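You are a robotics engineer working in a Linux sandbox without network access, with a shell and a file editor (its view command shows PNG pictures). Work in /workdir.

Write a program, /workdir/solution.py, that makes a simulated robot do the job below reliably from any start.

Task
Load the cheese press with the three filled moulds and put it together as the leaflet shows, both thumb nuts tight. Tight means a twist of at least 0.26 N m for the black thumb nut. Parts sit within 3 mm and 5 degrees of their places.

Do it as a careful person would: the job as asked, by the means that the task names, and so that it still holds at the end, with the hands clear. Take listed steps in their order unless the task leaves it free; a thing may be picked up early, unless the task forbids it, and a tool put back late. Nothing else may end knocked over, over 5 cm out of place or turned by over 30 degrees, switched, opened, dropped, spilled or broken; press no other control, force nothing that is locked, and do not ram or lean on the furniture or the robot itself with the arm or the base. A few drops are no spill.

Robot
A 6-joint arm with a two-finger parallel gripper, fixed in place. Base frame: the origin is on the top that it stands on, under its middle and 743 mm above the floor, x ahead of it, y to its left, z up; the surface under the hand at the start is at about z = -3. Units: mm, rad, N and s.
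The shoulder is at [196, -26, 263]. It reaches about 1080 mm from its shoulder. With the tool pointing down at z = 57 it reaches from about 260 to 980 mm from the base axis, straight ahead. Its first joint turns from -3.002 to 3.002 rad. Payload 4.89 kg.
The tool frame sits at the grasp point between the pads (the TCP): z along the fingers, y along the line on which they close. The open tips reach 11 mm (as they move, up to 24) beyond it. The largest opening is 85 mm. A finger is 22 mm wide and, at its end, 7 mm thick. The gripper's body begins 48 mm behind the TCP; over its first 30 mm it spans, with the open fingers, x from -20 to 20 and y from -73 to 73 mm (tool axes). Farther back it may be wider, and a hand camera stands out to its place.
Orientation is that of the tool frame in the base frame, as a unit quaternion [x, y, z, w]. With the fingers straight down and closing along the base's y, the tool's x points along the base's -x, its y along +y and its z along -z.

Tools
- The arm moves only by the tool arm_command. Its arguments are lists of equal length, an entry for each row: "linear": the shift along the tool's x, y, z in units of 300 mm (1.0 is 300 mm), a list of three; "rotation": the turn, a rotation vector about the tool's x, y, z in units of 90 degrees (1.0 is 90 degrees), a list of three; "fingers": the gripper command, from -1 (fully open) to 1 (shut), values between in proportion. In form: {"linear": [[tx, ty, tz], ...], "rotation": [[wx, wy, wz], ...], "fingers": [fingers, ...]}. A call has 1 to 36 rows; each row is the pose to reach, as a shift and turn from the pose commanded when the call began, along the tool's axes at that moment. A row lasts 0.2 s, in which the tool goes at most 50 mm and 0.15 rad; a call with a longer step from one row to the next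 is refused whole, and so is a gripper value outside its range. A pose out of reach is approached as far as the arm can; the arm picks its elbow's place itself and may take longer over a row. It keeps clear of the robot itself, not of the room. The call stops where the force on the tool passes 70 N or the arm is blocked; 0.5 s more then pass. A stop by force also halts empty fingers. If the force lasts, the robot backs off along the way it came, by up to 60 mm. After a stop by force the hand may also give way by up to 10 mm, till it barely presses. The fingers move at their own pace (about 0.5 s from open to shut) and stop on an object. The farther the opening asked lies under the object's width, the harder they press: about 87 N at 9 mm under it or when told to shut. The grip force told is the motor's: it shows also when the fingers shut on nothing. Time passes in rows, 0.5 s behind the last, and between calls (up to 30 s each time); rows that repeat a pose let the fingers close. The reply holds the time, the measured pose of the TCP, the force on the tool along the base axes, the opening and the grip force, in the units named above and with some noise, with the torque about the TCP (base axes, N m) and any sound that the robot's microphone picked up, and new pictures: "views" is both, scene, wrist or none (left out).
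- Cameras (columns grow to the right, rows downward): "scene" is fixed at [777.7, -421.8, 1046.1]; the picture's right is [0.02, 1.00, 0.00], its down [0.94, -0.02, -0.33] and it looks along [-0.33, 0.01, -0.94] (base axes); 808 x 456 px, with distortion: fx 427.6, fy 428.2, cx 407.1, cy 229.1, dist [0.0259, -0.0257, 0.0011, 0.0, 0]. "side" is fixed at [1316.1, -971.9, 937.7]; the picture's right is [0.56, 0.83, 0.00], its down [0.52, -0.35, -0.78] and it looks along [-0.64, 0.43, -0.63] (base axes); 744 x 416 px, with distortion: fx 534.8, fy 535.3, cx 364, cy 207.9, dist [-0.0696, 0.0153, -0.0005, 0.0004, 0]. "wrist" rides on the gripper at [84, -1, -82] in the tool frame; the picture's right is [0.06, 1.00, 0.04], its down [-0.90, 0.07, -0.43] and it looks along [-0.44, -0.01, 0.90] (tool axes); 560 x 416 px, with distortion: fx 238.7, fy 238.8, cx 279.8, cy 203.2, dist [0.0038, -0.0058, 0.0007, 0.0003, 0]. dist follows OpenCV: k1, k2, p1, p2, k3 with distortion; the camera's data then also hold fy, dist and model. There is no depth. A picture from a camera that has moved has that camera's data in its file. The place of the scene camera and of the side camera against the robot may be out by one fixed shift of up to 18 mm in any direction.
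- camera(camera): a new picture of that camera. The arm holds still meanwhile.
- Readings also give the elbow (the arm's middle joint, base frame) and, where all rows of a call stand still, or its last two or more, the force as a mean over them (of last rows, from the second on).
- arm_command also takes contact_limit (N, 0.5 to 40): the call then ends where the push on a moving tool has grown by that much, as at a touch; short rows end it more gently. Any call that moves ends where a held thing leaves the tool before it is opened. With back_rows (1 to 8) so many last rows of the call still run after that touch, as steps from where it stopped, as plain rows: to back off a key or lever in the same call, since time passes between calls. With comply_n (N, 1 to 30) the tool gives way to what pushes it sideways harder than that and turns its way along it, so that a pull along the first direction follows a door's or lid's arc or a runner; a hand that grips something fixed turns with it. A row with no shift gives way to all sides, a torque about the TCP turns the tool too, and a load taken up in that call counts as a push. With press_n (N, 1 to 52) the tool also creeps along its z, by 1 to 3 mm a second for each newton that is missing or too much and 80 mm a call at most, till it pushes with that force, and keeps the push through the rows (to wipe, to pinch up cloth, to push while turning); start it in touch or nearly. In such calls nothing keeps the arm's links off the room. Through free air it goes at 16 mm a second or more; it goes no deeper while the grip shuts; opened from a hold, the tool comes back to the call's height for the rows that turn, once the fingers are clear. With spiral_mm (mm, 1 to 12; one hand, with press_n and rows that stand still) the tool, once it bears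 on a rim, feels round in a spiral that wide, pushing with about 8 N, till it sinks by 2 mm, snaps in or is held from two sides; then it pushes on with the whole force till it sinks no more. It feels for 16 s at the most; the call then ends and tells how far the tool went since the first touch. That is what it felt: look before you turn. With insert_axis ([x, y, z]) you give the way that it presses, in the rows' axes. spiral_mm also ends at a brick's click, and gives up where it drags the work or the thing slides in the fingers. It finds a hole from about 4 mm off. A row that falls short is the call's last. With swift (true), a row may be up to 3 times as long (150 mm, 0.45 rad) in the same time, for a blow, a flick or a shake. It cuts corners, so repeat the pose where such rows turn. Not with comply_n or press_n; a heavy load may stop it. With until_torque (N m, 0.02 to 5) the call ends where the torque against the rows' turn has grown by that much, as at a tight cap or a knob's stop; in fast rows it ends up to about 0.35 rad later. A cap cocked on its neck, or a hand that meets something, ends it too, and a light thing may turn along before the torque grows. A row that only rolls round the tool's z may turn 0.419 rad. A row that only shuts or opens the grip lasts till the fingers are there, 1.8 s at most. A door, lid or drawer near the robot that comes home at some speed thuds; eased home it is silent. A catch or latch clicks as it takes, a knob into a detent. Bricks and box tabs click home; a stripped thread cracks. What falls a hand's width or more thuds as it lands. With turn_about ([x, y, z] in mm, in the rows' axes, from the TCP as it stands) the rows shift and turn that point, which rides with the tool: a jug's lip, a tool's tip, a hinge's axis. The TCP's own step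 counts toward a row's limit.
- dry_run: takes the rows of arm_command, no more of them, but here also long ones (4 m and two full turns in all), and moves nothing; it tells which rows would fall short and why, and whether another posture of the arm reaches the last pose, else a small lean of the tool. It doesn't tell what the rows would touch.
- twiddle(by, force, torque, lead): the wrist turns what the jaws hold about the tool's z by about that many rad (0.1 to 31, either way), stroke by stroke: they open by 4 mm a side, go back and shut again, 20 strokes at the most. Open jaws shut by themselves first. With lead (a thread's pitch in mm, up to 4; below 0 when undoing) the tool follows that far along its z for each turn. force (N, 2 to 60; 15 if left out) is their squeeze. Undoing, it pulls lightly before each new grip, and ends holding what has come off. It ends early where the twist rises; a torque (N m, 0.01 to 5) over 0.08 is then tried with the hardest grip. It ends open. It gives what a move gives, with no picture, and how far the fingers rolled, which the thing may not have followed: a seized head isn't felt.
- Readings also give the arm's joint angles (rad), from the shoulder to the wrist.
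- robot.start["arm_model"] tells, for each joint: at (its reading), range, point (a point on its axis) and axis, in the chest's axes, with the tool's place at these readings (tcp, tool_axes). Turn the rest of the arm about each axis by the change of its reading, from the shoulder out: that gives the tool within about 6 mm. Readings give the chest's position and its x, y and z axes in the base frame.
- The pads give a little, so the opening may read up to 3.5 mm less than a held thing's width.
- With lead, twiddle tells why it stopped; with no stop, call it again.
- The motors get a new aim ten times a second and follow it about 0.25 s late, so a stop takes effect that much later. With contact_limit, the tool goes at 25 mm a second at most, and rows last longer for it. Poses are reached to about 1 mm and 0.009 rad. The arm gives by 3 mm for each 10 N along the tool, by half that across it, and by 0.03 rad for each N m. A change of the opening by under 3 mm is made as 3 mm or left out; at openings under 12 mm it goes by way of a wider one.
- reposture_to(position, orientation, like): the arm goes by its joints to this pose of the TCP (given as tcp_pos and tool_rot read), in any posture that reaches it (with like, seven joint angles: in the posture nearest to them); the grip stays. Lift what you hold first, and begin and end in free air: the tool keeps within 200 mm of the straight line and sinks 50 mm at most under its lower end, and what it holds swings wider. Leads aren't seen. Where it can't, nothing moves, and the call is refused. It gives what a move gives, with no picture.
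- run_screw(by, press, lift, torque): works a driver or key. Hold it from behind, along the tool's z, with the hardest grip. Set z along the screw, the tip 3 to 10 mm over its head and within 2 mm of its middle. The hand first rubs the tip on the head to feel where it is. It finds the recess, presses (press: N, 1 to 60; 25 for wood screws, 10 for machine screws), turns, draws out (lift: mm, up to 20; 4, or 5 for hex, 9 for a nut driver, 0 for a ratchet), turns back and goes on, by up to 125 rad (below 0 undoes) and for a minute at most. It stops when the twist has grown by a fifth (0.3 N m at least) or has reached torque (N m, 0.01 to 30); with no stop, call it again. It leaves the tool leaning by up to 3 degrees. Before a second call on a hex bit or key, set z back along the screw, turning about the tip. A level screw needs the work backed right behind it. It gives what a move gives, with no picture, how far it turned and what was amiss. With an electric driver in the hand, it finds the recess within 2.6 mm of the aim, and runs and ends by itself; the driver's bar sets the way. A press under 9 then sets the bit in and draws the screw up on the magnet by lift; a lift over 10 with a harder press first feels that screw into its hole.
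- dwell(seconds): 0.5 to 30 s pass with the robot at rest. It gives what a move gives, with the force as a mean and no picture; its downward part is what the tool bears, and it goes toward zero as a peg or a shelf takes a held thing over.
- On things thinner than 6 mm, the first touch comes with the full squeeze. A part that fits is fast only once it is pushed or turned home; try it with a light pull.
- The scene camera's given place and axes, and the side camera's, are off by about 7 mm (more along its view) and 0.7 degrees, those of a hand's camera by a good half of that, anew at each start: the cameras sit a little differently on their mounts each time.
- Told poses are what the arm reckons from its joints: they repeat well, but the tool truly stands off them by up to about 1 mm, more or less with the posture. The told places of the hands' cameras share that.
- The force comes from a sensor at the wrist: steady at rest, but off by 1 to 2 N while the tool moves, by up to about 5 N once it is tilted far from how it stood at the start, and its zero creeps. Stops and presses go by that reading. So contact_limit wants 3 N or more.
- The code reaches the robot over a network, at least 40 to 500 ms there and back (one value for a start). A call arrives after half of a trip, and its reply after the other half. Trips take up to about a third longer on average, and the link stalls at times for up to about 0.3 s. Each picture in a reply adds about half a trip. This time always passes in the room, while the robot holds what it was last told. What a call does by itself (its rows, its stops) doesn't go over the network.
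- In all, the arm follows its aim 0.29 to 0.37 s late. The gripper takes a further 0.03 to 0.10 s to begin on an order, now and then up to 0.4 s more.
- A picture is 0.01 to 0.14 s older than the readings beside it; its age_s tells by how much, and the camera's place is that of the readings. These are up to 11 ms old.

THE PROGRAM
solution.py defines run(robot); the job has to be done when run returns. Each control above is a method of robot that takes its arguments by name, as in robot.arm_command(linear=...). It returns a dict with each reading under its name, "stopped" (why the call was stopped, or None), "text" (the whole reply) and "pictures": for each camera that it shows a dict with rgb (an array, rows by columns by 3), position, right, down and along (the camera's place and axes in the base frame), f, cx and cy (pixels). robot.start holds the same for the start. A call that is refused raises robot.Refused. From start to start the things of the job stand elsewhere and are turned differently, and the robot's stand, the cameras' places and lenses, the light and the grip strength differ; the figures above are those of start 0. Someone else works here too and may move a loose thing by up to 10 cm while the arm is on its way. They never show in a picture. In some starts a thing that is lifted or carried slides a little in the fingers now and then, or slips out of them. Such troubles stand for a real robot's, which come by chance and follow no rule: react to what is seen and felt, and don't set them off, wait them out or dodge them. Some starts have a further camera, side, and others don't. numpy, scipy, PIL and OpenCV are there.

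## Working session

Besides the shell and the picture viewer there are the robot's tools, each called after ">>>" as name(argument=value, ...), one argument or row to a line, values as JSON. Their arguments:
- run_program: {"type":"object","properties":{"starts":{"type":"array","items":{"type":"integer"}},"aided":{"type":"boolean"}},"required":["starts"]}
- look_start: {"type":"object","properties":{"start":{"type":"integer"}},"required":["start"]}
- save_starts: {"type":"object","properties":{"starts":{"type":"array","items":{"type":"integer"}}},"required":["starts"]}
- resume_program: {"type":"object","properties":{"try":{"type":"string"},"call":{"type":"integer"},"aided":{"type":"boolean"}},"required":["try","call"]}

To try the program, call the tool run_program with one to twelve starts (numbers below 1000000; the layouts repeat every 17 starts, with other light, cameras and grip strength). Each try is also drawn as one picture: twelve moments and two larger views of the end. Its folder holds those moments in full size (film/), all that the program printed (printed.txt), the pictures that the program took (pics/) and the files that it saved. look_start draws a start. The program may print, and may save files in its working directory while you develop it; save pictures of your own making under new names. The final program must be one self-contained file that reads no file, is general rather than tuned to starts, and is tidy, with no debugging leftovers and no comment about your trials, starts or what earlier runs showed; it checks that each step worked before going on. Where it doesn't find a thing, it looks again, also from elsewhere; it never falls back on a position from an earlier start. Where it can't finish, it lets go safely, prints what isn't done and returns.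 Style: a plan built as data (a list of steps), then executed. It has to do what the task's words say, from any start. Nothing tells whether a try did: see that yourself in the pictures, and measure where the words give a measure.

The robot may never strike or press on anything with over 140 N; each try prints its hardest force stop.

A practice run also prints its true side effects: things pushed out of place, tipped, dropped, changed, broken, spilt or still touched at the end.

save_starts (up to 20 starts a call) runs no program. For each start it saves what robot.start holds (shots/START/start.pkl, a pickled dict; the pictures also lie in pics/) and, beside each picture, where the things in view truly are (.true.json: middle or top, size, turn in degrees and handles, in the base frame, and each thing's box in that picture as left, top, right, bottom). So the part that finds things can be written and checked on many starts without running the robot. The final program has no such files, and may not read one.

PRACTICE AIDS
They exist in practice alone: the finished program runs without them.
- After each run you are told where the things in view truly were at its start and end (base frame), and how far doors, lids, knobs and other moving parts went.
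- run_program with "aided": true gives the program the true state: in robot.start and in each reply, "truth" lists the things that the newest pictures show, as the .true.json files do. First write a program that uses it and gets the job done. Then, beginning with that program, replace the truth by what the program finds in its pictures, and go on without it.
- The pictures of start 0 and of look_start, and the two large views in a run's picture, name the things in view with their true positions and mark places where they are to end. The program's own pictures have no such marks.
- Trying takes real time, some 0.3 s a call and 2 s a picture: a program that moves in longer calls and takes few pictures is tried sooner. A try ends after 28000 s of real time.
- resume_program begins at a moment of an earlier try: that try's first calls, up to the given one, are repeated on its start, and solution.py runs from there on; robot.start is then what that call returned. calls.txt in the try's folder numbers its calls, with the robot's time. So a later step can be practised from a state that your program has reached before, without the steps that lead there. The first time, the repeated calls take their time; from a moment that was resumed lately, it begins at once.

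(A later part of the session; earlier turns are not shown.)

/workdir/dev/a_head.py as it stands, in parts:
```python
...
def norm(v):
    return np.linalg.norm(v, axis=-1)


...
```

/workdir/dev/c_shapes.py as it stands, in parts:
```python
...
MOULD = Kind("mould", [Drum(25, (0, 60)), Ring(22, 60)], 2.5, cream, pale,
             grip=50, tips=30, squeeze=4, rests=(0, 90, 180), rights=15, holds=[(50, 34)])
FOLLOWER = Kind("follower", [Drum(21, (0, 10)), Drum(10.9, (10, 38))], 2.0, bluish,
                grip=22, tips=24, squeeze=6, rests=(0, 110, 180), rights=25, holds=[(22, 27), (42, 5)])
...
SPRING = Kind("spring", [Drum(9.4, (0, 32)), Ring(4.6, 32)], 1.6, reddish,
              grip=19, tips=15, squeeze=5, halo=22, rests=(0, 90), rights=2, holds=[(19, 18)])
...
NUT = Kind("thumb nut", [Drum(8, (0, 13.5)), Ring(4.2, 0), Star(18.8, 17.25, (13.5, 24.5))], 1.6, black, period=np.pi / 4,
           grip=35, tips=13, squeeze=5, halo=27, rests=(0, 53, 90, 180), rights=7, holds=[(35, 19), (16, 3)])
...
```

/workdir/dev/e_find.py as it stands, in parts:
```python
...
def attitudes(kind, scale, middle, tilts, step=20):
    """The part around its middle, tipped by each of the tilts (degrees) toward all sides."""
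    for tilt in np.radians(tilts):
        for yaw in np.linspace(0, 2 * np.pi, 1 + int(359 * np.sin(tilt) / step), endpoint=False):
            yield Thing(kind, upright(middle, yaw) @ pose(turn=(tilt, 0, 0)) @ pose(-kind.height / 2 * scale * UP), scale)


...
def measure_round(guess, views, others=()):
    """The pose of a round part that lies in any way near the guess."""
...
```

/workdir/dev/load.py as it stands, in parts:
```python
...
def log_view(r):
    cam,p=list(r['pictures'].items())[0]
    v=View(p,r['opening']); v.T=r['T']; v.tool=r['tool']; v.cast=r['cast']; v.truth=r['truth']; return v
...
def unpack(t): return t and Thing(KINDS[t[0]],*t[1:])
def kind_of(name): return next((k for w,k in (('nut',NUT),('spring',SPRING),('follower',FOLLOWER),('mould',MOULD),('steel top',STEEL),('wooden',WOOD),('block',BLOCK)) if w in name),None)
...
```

```bash
cd /workdir && python3 - <<'E'
import cv2,glob,numpy as np,json
ims=[]
for s in range(17):
    f=glob.glob(f'shots/{s}/pics/*scene.png')[0]
    im=cv2.resize(cv2.imread(f),(484,274),interpolation=cv2.INTER_AREA); cv2.putText(im,str(s),(5,20),0,0.7,(0,255,255),2); ims.append(im)
ims+= [ims[0]*0]*3
cv2.imwrite('tmp/o.png',np.vstack([np.hstack(ims[i:i+4]) for i in range(0,20,4)]))
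E
cat tmp/wristfall.py; grep -h -B3 -A3 "left the tool\|has left" runs/01[5-7]*/dbg.txt | cut -c1-220 | head -70
```

```text
exec(open('dev/load.py').read())
for f in sorted(glob.glob('tmp/drops/*')):
    if f.endswith('_0.pkl') or not any(w in f for w in sys.argv[1:]): continue
    d=pickle.load(open(f,'rb')); kind=kind_of(d['truth']['name'])
    for r in (d['after'],d['ring'][0]):
        v=log_view(r); base=unpack(r['base']); t0=time.time()
        cs=[np.array(t['centre']) for t in r['truth'] if kind_of(t['name']) is kind]
        c=min(cs+[np.array([1e3,1e3,1e3])],key=lambda c:norm(c-d['truth']['centre']))
        if norm(c-d['truth']['centre'])>100 or not v.shows(c[None],15)[0]: print(f[10:-4],'not in view'); continue
        blind=[unpack(t) for t in [r['leaflet']]+r['loose'] if t and t[0]!=kind.name]
        F=search_fallen(v,kind,base.scale,np.r_[v.middle()[:2],base.at[2]+4],280,6,blind)
        oth=[o for o in cs if o is not c]
        print(f[10:-4].ljust(20),int(norm(v.T[:3,3]-c)),' '.join(('*%.2f(%d)'%(t.score,norm(t.middle-c)) if norm(t.middle-c)<25 else '%.2f'%t.score) for t in F if all(norm(t.middle-o)>30 for o in oth)),' t',round(time.time()-t0,1))
[424 859s]    . 4  [426.5, -360.0, 179.9] roll -2.829 F [6.0, -1.1, -0.5] M [-0.18, -0.25, -0.12] o 46.1 2.8  
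[425 860s]    . 1  [425.4, -359.9, 180.8] roll -2.833 F [1.7, -1.4, 3.7] M [0.0, -0.12, -0.07] o 34.1 28.7  
[426 862s]    . 1  [424.8, -360.7, 180.7] roll -2.779 F [-0.3, -3.3, 2.8] M [-0.04, -0.14, 0.0] o 33.6 22.5  
[427 864s]    . 3  [423.2, -359.8, 179.3] roll -2.419 F [-3.3, 0.7, 0.3] M [-0.2, -0.03, 0.06] o 29.5 1.1 STOP stopped in row 3: the held thing left the tool 
[428 866s]    . 3  [422.9, -360.3, 178.9] roll -2.07 F [-6.9, -1.9, -0.6] M [-0.14, 0.01, 0.14] o 30.0 2.3  
[429 868s]    . 3  [422.0, -360.2, 179.3] roll -1.719 F [-7.6, -0.5, -0.3] M [-0.03, 0.12, 0.16] o 30.0 2.4  
[430 869s]    . 2  [422.5, -360.1, 179.0] roll -1.574 F [-8.5, 0.6, 0.5] M [-0.08, 0.06, 0.16] o 30.0 2.1  
--
[182 420s]    . 6  [538.7, -60.8, 110.3] roll 2.55 F [0.7, -0.2, -1.3] M [0.04, 0.09, -0.02] o 30.1 59.7  
[182 420s] held wooden bar [ 0.2 -0.  25.2] yaw -0.0 tilt 179.7 sc 0.65 seen d [ 0.12 -0.03 -0.17] r [-0.    0.09 -0.02] sc 0.43
[183 420s]   hold False SLIDE d [-1.14 -0.36  1.45] r [-0.    0.37 -0.12] sc 0.65
[184 423s]    . 13  [556.4, -190.5, 197.1] roll 2.236 F [0.7, -0.3, -0.5] M [0.05, 0.1, -0.01] o 20.5 0.1 STOP stopped in row 8: the held thing left the tool ['heard: thud']
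[184 423s] TROUBLE in travel the arm was stopped on its way (stopped in row 8: the held thing left the tool; the commanded pose is now the measured one)
[184 423s] TROUBLE in line_up the arm was stopped on its way (stopped in row 8: the held thing left the tool; the commanded pose is now the measured one)
[184 423s] TROUBLE in seat the arm was stopped on its way (stopped in row 8: the held thing left the tool; the commanded pose is now the measured one)
[185 427s]    . 14  [259.2, -346.3, 330.5] roll -0.34 F [0.8, 0.4, 0.0] M [-0.06, 0.11, 0.0] o 85.2 0.0  
[187 427s] leaflet leaflet [ 356.7 -354.8   -1.3] yaw 90.2 tilt 61.5 sc 0.64 
   wooden bar [ 549.5 -132.5   19.4] yaw 14.5 tilt 0.0 sc 0.54
--
[288 631s]    . 6  [532.2, 115.4, 101.6] roll -1.073 F [0.3, 0.0, -1.1] M [0.01, 0.03, -0.01] o 36.0 49.7  
[288 631s] held thumb nut [-0.7  0.  35.4] yaw -150.1 tilt 180.0 sc 0.59 seen d [ 0.24 -0.    0.13] r [-0.   -0.02  0.  ] sc 0.37
[289 631s]   hold False SLIDE d [-0.82 -0.41  0.9 ] r [-0.01 -0.93  0.01] sc 0.59
[290 635s]    . 21  [500.9, -67.0, 195.7] roll -1.496 F [0.1, 0.0, -0.4] M [0.0, 0.01, 0.0] o 29.4 0.1 STOP stopped in row 10: the held thing left the tool ['heard: thud']
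[290 635s] TROUBLE in travel the arm was stopped on its way (stopped in row 10: the held thing left the tool; the commanded pose is now the measured one)
[290 635s] TROUBLE in line_up the arm was stopped on its way (stopped in row 10: the held thing left the tool; the commanded pose is now the measured one)
[290 635s] TROUBLE in seat the arm was stopped on its way (stopped in row 10: the held thing left the tool; the commanded pose is now the measured one)
[290 635s]   grip thumb nut 0.0 lean 0 open 53
[291 637s]    . 7  [619.4, 155.7, 192.1] roll -1.449 F [-0.2, -0.4, -0.2] M [0.06, -0.05, 0.0] o 85.2 0.1  
[292 637s] scan + ['thumb nut [614.5 106.5   7.6] yaw 24.3 tilt 0.0 sc 0.73'] - []
--
[33 89s]    . 12 {'contact_limit': 6} [809.9, -54.4, 23.5] roll 0.602 F [-0.1, 0.6, 0.4] M [-0.11, -0.01, 0.01] o 80.5 0.0  
[34 89s]   shows reach_for drip block 0.84
[35 92s]    . 2  [809.8, -54.4, 23.9] roll 0.6 F [0.6, 0.0, 0.4] M [-0.12, -0.08, 0.01] o 62.3 73.2  
[37 93s]    . 6  [809.2, -53.6, 88.3] roll 0.6 F [-0.3, -0.2, 0.0] M [0.02, -0.03, 0.0] o 55.7 0.1 STOP stopped in row 6: the held thing left the tool 
[37 93s] held drip block [20.7 -0.  22.6] yaw -0.0 tilt 179.9 sc 0.90 seen d [ 0.32 -0.11 -0.94] r [ 0.    0.32 -0.03] sc 0.52
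[38 93s] TROUBLE in check_hold the drip block has left the fingers
[38 93s] TROUBLE in seat the drip block has left the fingers
[39 95s]    . 2  [809.3, -53.6, 88.7] roll 0.6 F [-0.1, -0.1, 0.4] M [-0.02, -0.01, 0.01] o 65.5 0.1  
[40 96s]    . 3  [809.0, -53.6, 133.3] roll 0.6 F [0.2, 0.0, -0.1] M [0.01, 0.04, 0.0] o 65.5 0.1  
[41 100s]    . 14  [335.1, -289.8, 329.8] roll -0.346 F [0.3, 0.1, 0.0] M [-0.02, 0.05, 0.01] o 85.1 0.0  
--
[238 428s]    . 6  [897.4, 292.5, 98.2] roll -1.648 F [0.0, -0.2, -1.0] M [0.03, 0.0, 0.01] o 19.6 41.4  
[238 428s] held spring [ 0.2  0.  39.3] yaw -75.1 tilt 180.0 sc 0.87 seen d [ 0.07 -0.01  0.06] r [-0.   -0.01 -0.  ] sc 0.50
[239 428s]   hold True 
[240 430s]    . 20  [804.9, 181.3, 134.0] roll -1.522 F [0.2, 0.3, -0.7] M [-0.05, 0.04, 0.0] o 14.7 0.0 STOP stopped in row 6: the held thing left the tool 
[240 430s] TROUBLE in travel the arm was stopped on its way (stopped in row 6: the held thing left the tool; the commanded pose is now the measured one)
[240 430s] TROUBLE in line_up the arm was stopped on its way (stopped in row 6: the held thing left the tool; the commanded pose is now the measured one)
[240 430s] TROUBLE in seat the arm was stopped on its way (stopped in row 6: the held thing left the tool; the commanded pose is now the measured one)
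[241 431s]    . 2  [805.1, 181.4, 133.9] roll -1.52 F [0.3, 0.3, -0.5] M [-0.06, 0.05, 0.0] o 24.8 0.0  
[242 432s]    . 3  [805.1, 181.1, 179.2] roll -1.52 F [0.3, 0.2, -1.0] M [-0.04, 0.03, 0.0] o 24.8 0.1  
[243 437s]    . 19  [335.2, -289.7, 328.8] roll -0.344 F [0.5, 0.3, -0.3] M [-0.06, 0.08, 0.0] o 85.1 0.1  
--
[100 207s]    . 6  [276.4, -495.4, 120.6] roll -2.452 F [-0.4, 0.5, -1.8] M [-0.02, -0.07, 0.0] o 53.5 30.4  
[100 207s] held mould [ 0.2 -0.  52. ] yaw -120.3 tilt 179.9 sc 0.82 seen d [-0.16  0.   -0.09] r [0. 0. 0.] sc 0.64
[101 207s]   hold True 
[102 210s]    . 24  [310.1, -452.2, 173.6] roll -1.955 F [-0.5, -0.4, -0.1] M [0.11, -0.09, 0.0] o 49.7 0.0 STOP stopped in row 6: the held thing left the tool ['heard: thud']
[102 210s] TROUBLE in travel the arm was stopped on its way (stopped in row 6: the held thing left the tool; the commanded pose is now the measured one)
[102 210s] TROUBLE in line_up the arm was stopped on its way (stopped in row 6: the held thing left the tool; the commanded pose is now the measured one)
[102 210s] TROUBLE in seat the arm was stopped on its way (stopped in row 6: the held thing left the tool; the commanded pose is now the measured one)
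[103 211s]    . 2  [309.9, -452.3, 173.7] roll -1.955 F [-0.2, -0.6, -0.5] M [0.12, -0.04, 0.0] o 59.5 0.0  
[104 212s]    . 3  [309.9, -452.0, 218.9] roll -1.955 F [0.5, -0.4, -0.1] M [0.1, 0.06, 0.01] o 59.5 0.1  
[105 216s]    . 14  [244.2, -354.2, 329.7] roll -0.337 F [0.1, -0.5, -0.4] M [0.13, -0.02, 0.01] o 85.2 0.2  
--
[77 150s]    . 6  [530.8, -591.9, 114.8] roll -0.548 F [0.0, -0.2, -1.6] M [0.01, 0.01, -0.03] o 46.8 32.2  
[77 150s] held mould [-0.1 -0.  49.7] yaw 149.7 tilt 179.9 sc 0.75 seen d [0.34 0.01 0.52] r [-0.   -0.02 -0.  ] sc 0.68
[78 150s]   hold True 
[79 152s]    . 15  [527.9, -572.2, 171.8] roll -0.689 F [0.4, -0.4, -0.7] M [0.06, 0.08, -0.01] o 42.7 0.1 STOP stopped in row 4: the held thing left the tool ['heard: thud']
[79 152s] TROUBLE in travel the arm was stopped on its way (stopped in row 4: the held thing left the tool; the commanded pose is now the measured one)
[79 152s] TROUBLE in line_up the arm was stopped on its way (stopped in row 4: the held thing left the tool; the commanded pose is now the measured one)
[79 152s] TROUBLE in seat the arm was stopped on its way (stopped in row 4: the held thing left the tool; the commanded pose is now the measured one)
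```

View /workdir/tmp/o.png

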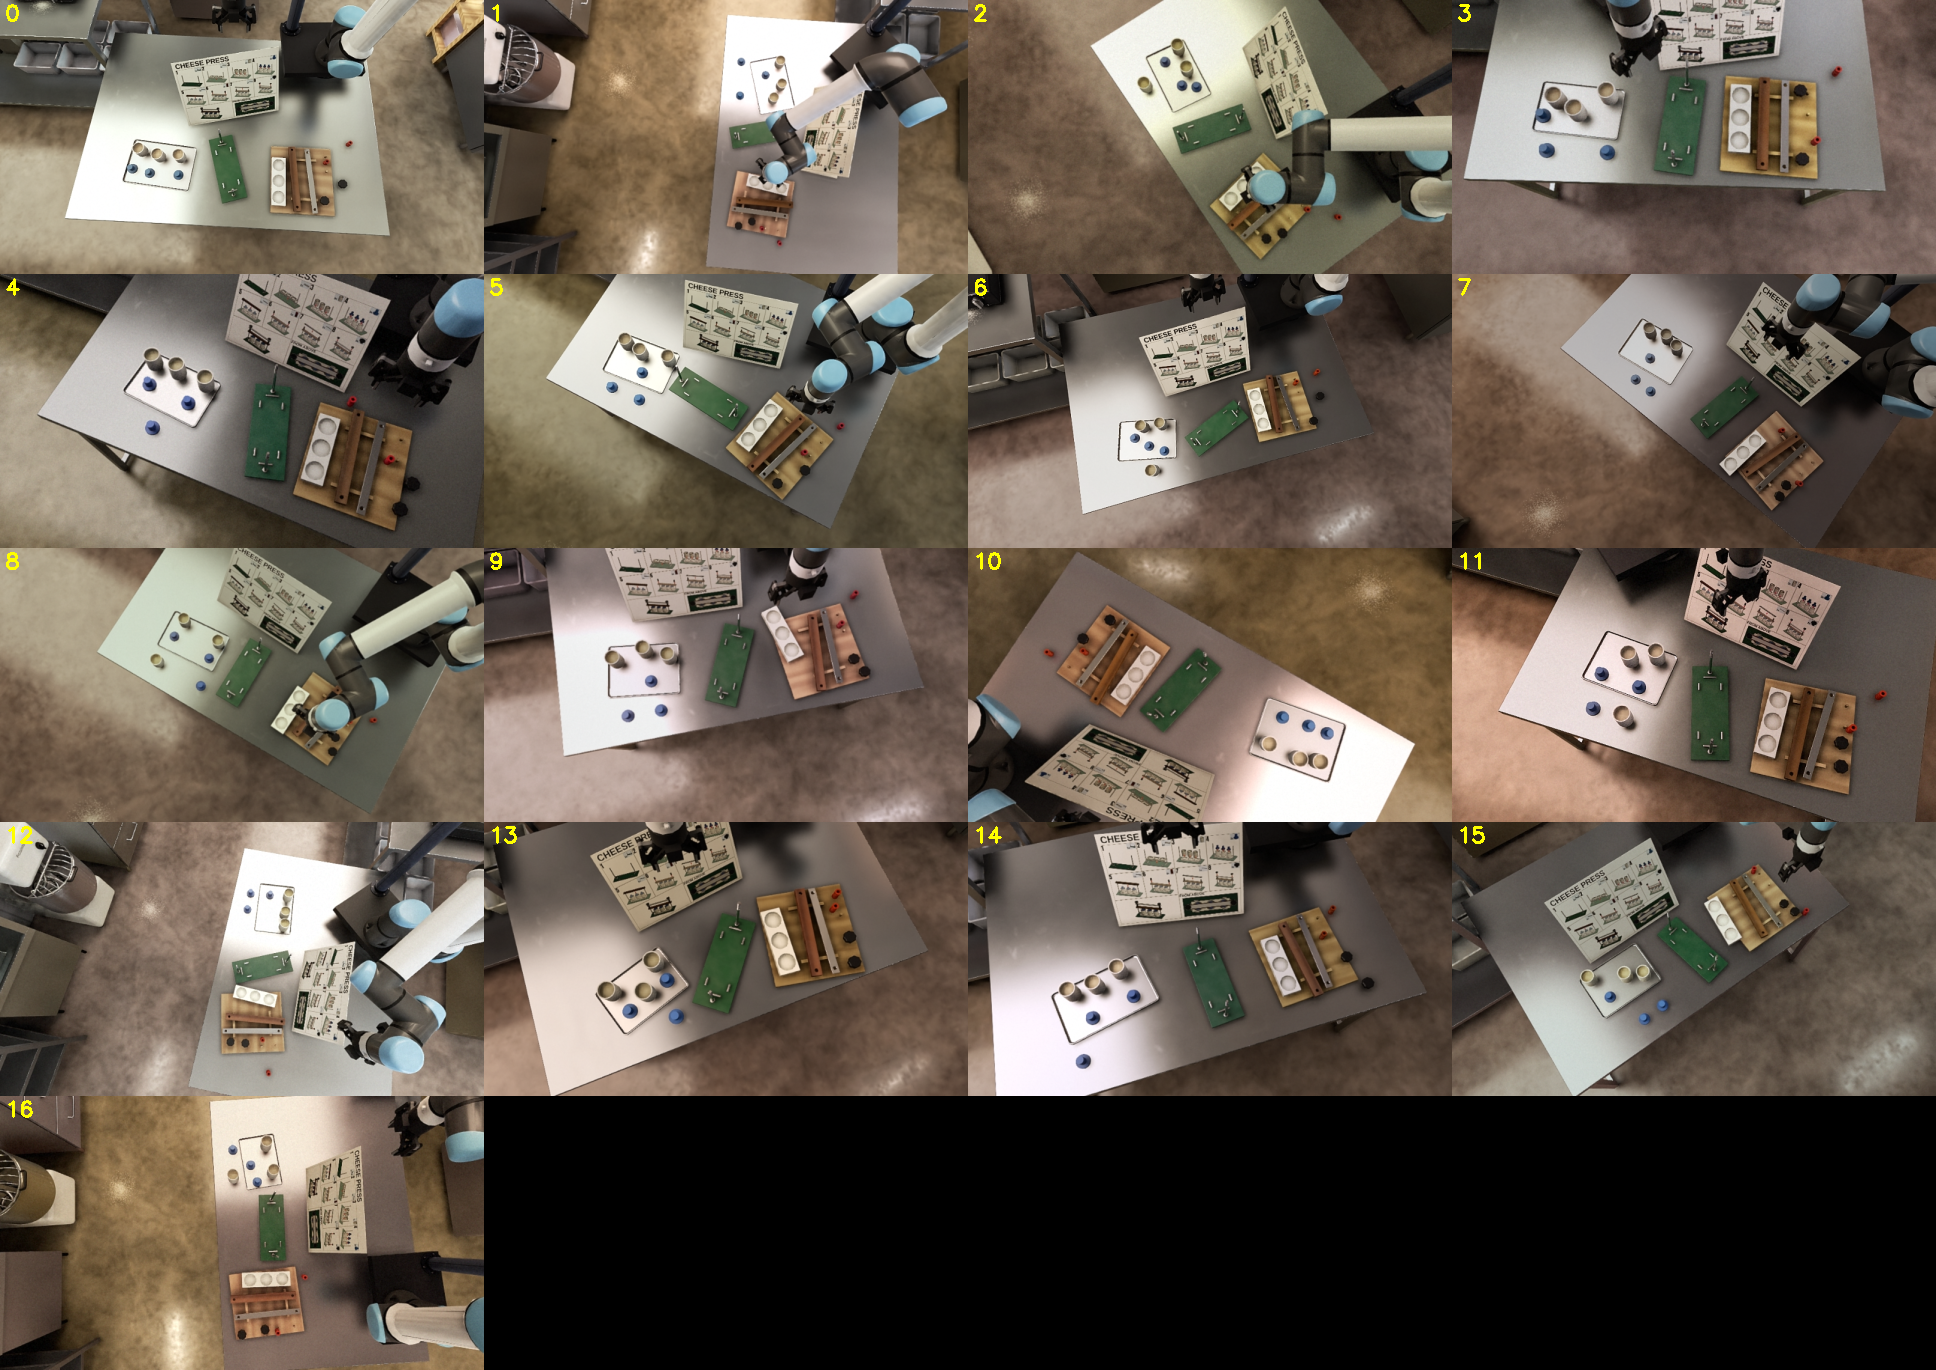

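```bash
cd /workdir && grep -h "shows seat" runs/017*/dbg.txt | awk '{k=$5; v[k]=v[k]" "$NF} END{for(k in v) print k, v[k]}'; grep -h "shows approach" runs/01[78]*/dbg.txt | awk '{k=$5; v[k]=v[k]" "$NF} END{for(k in v) print k, v[k]}'; grep -h "lowered" runs/017*/dbg.txt | cut -d']' -f2- | sed 's/F \[.*//' | sort -k3,3 | awk '{printf "%s; ", $0} END{print ""}' | sed 's/lowered //g; s/  */ /g'
cat > tmp/ringfalse.py <<'E'
exec(open('dev/load.py').read())
fs=sorted(glob.glob('tmp/drops/*')); rng=np.random.default_rng(int(sys.argv[1])); res={}
for f in rng.permutation(fs)[:int(sys.argv[2])]:
    d=pickle.load(open(f,'rb')); true=kind_of(d['truth']['name'])
    V=[log_view(r) for r in d['ring']]; r=d['ring'][0]; base=unpack(r['base']); c=np.array(d['truth']['centre'])
    for kind in (MOULD,FOLLOWER,SPRING,NUT):
        if kind is true: continue
        g=next(attitudes(kind,base.scale,np.r_[c[:2]+(7,-5),base.at[2]+4+min(kind.height,kind.width)/2],[0]))
        b=measure_round(g,V,[t for t in map(unpack,r['loose']) if norm(t.middle-c)>20])
        if any(kind_of(t['name']) is kind and norm(b.middle-t['centre'])<15 for v in V for t in v.truth): continue
        res.setdefault(kind.name,[]).append((round(float(b.score),2),true.name[:5]))
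for k,v in res.items(): print(k,sorted(v)[::-1][:8])
E
(timeout 550 python3 tmp/ringfalse.py 0 22 > tmp/1.txt &  timeout 550 python3 tmp/ringfalse.py 1 22; wait; cat tmp/1.txt)
```

```text
wooden  0.72 0.74 0.73 0.68 0.76 0.62 0.75
mould  0.49 0.67 0.8 0.63 0.67 0.67 0.69 0.67 0.7 0.61 0.68 0.68 0.61 0.69 0.69 0.5 0.71 0.53 0.67 0.74 0.69 0.67 0.6
drip  0.86 0.9 0.91 0.9 0.91 0.81 0.84 0.89
steel  0.51 0.75 0.73 0.59
follower  0.57 0.33 0.66 0.32 0.37 0.47 0.4 0.32 0.3 0.59 0.38 0.29 0.34 0.44 0.51 0.25 0.36 0.28 0.74 0.17 0.56
spring  0.55 0.57 0.33 0.58 0.62 0.58 0.42 0.61 0.61
wooden  0.61 0.73 0.76 0.79 0.66 0.57 0.75 0.76 0.76 0.66 0.73 0.67 0.7 0.7 0.82 0.73
mould  0.77 0.79 0.73 0.75 0.77 0.76 0.8 0.76 0.82 0.85 0.86 0.71 0.75 0.8 0.82 0.72 0.75 0.79 0.68 0.67 0.86 0.82 0.74 0.9 0.73 0.85 0.85 0.85 0.78 0.7 0.78 0.79 0.8 0.75 0.78 0.8 0.82 0.86 0.82 0.84 0.03 0.8 0.8 0.87 0.8 0.83 0.81 0.82 0.79 0.81
drip  0.89 0.92 0.91 0.91 0.96 0.92 0.89 0.91 0.93 0.93 0.88 0.94 0.91 0.9 0.92 0.91 0.88
thumb  0.64 0.66 0.81 0.86 0.88 0.84 0.83 0.83 0.72 0.72 0.7 0.7 0.8 0.82 0.78 0.79 0.72 0.73 0.67 0.5 0.8 0.86 0.78 0.74
steel  0.73 0.71 0.68 0.83 0.85 0.81 0.79 0.63 0.8 0.51 0.8 0.69
follower  0.72 0.67 0.7 0.71 0.65 0.78 0.74 0.78 0.79 0.85 0.84 0.79 0.76 0.73 0.72 0.72 0.78 0.73 0.66 0.8 0.8 0.8 0.83 0.84 0.86 0.78 0.74 0.78 0.77 0.83 0.76 0.77 0.76 0.69 0.76 0.78 0.79 0.74 0.7 0.61 0.81 0.82 0.8 0.72 0.77 0.68
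spring  0.83 0.81 0.79 0.87 0.84 0.86 0.92 0.91 0.89 0.86 0.88 0.88 0.86 0.88 0.87 0.87 0.88 0.02 0.87 0.86 0.88 0.88 0.92 0.92 0.83 0.83
 True drip block [ 0.13 -0.16 1.31] ; True drip block [ 0.16 -0.12 -1.19] ; True drip block [ 0.29 -0.27 -0.43] ; True drip block [ 0.47 -0.42 -0.46] ; True drip block [ 0.58 -0.39 -0.16] ; True drip block [-0.02 -0.26 -0.57] ; True drip block [-0.26 0.04 -0.33] ; True drip block [-0.27 0.07 -0.81] ; True follower [ 0.02 -0.42 1.33] ; True follower [ 0.08 -0.79 1.19] ; True follower [ 0.14 -0.45 2.35] ; True follower [ 0.14 -0.48 2.98] ; True follower [ 0.17 -1.02 1.14] ; True follower [ 0.32 -0.39 1.36] ; True follower [ 0.39 -0.73 2.27] ; True follower [ 0.61 -0.38 1.01] ; True follower [ 0.69 -0.68 1.28] ; True follower [-0.02 -0.73 2.53] ; True follower [-0.06 -0.1 2.23] ; True follower [-0.12 0.3 1.66] ; True follower [-0.18 -0.27 1.8 ] ; True follower [-0.35 -0.33 2.53] ; True follower [-0.37 0.76 1.19] ; True follower [-0.54 -0.29 1.2 ] ; True follower [-0.54 -0.47 1.53] ; True follower [-0.63 0.26 2.36] ; True follower [-0.71 0.09 1.44] ; True follower [-0.92 -0.25 -0.09] ; True follower [0.59 0.06 1.33] ; True mould [ 0.01 -0. -0.19] ; True mould [ 0.09 -1.07 0.83] ; True mould [ 0.1 -0.31 0.64] ; True mould [ 0.17 -0.22 -1.01] ; True mould [ 0.26 -0.52 0.4 ] ; True mould [ 0.35 -0.69 0.99] ; True mould [ 0.41 -1.07 0.9 ] ; True mould [ 0.47 -0.03 1.04] ; True mould [ 0.52 -0.81 -0.78] ; True mould [ 0.56 -0.66 1.4 ] ; True mould [ 0.93 -0.8 0.72] ; True mould [-0.1 0.4 0.35] ; True mould [-0.12 0.33 1.46] ; True mould [-0.13 0.25 0.97] ; True mould [-0.23 -0.42 -0.54] ; True mould [-0.36 0.16 -0.3 ] ; True mould [-0.43 0.26 0.37] ; True mould [-0.59 0.06 0.96] ; True mould [-0.61 0.51 -0.01] ; True mould [-1.1 -0.19 0.6 ] ; True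 mould [0.06 0.04 1.63] ; True mould [0.25 0.08 0.34] ; True mould [1.02 0.19 0.42] ; True spring [ 0.27 -0.55 0.85] ; True spring [ 0.37 -0.24 1.02] ; True spring [ 0.51 -0.74 0.16] ; True spring [-0.12 0.41 -1.58] ; True spring [-0.16 -0.13 -0.33] ; True spring [-0.16 -0.42 -2.18] ; True spring [-0.43 -0.31 -1.14] ; True spring [-1.21 -0.59 0.09] ; True spring [-1.37 1.46 -2.85] ; True steel bar [ 0.06 -0.57 1.44] ; True steel bar [ 0.11 -1.6 3.04] ; True steel bar [ 0.13 -0.52 1.76] ; True steel bar [0.33 0.27 1.46] ; False thumb nut [0.51 0.55 5.94] ; True thumb nut [ 0.06 0.07 -1.38] ; True thumb nut [-0.11 0.27 -2.33] ; True thumb nut [-0.42 0.79 -1.37] ; True thumb nut [-1.05 0.57 1.44] ; True thumb nut [-1.71 0.57 0.35] ; True thumb nut [0.11 0.08 0.11] ; True thumb nut [0.16 0.06 1.88] ; True thumb nut [0.43 1.05 1.78] ; True wooden bar [ 0.26 -0.52 1.11] ; True wooden bar [ 0.39 -0.82 0.98] ; True wooden bar [-0.13 -0.45 2.37] ; True wooden bar [-0.19 -0.27 1.66] ; True wooden bar [-0.24 -0.43 1.13] ; True wooden bar [-0.62 0.23 1.39] ; True wooden bar [0.91 0.2 1.67] ; 
spring [(0.31, 'steel'), (0.18, 'thumb'), (0.16, 'follo'), (0.16, 'drip '), (0.15, 'thumb'), (0.15, 'follo'), (0.14, 'mould'), (0.12, 'thumb')]
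thumb nut [(0.27, 'steel'), (0.24, 'mould'), (0.24, 'drip '), (0.23, 'steel'), (0.23, 'mould'), (0.22, 'mould'), (0.21, 'mould'), (0.21, 'mould')]
mould [(0.57, 'drip '), (0.55, 'drip '), (0.48, 'thumb'), (0.46, 'thumb'), (0.43, 'sprin'), (0.42, 'thumb'), (0.41, 'thumb'), (0.39, 'follo')]
follower [(0.18, 'thumb'), (0.16, 'mould'), (0.15, 'drip '), (0.14, 'thumb'), (0.14, 'steel'), (0.13, 'thumb'), (0.13, 'steel'), (0.13, 'mould')]
mould [(0.54, 'drip '), (0.5, 'thumb'), (0.5, 'follo'), (0.48, 'thumb'), (0.47, 'thumb'), (0.47, 'sprin'), (0.45, 'sprin'), (0.42, 'thumb')]
follower [(0.18, 'thumb'), (0.18, 'sprin'), (0.15, 'thumb'), (0.15, 'thumb'), (0.14, 'thumb'), (0.14, 'steel'), (0.14, 'mould'), (0.13, 'thumb')]
spring [(0.2, 'thumb'), (0.18, 'thumb'), (0.18, 'thumb'), (0.17, 'steel'), (0.16, 'steel'), (0.14, 'thumb'), (0.12, 'thumb'), (0.09, 'mould')]
thumb nut [(0.26, 'follo'), (0.25, 'drip '), (0.24, 'follo'), (0.24, 'follo'), (0.22, 'follo'), (0.21, 'steel'), (0.21, 'sprin'), (0.21, 'sprin')]
```

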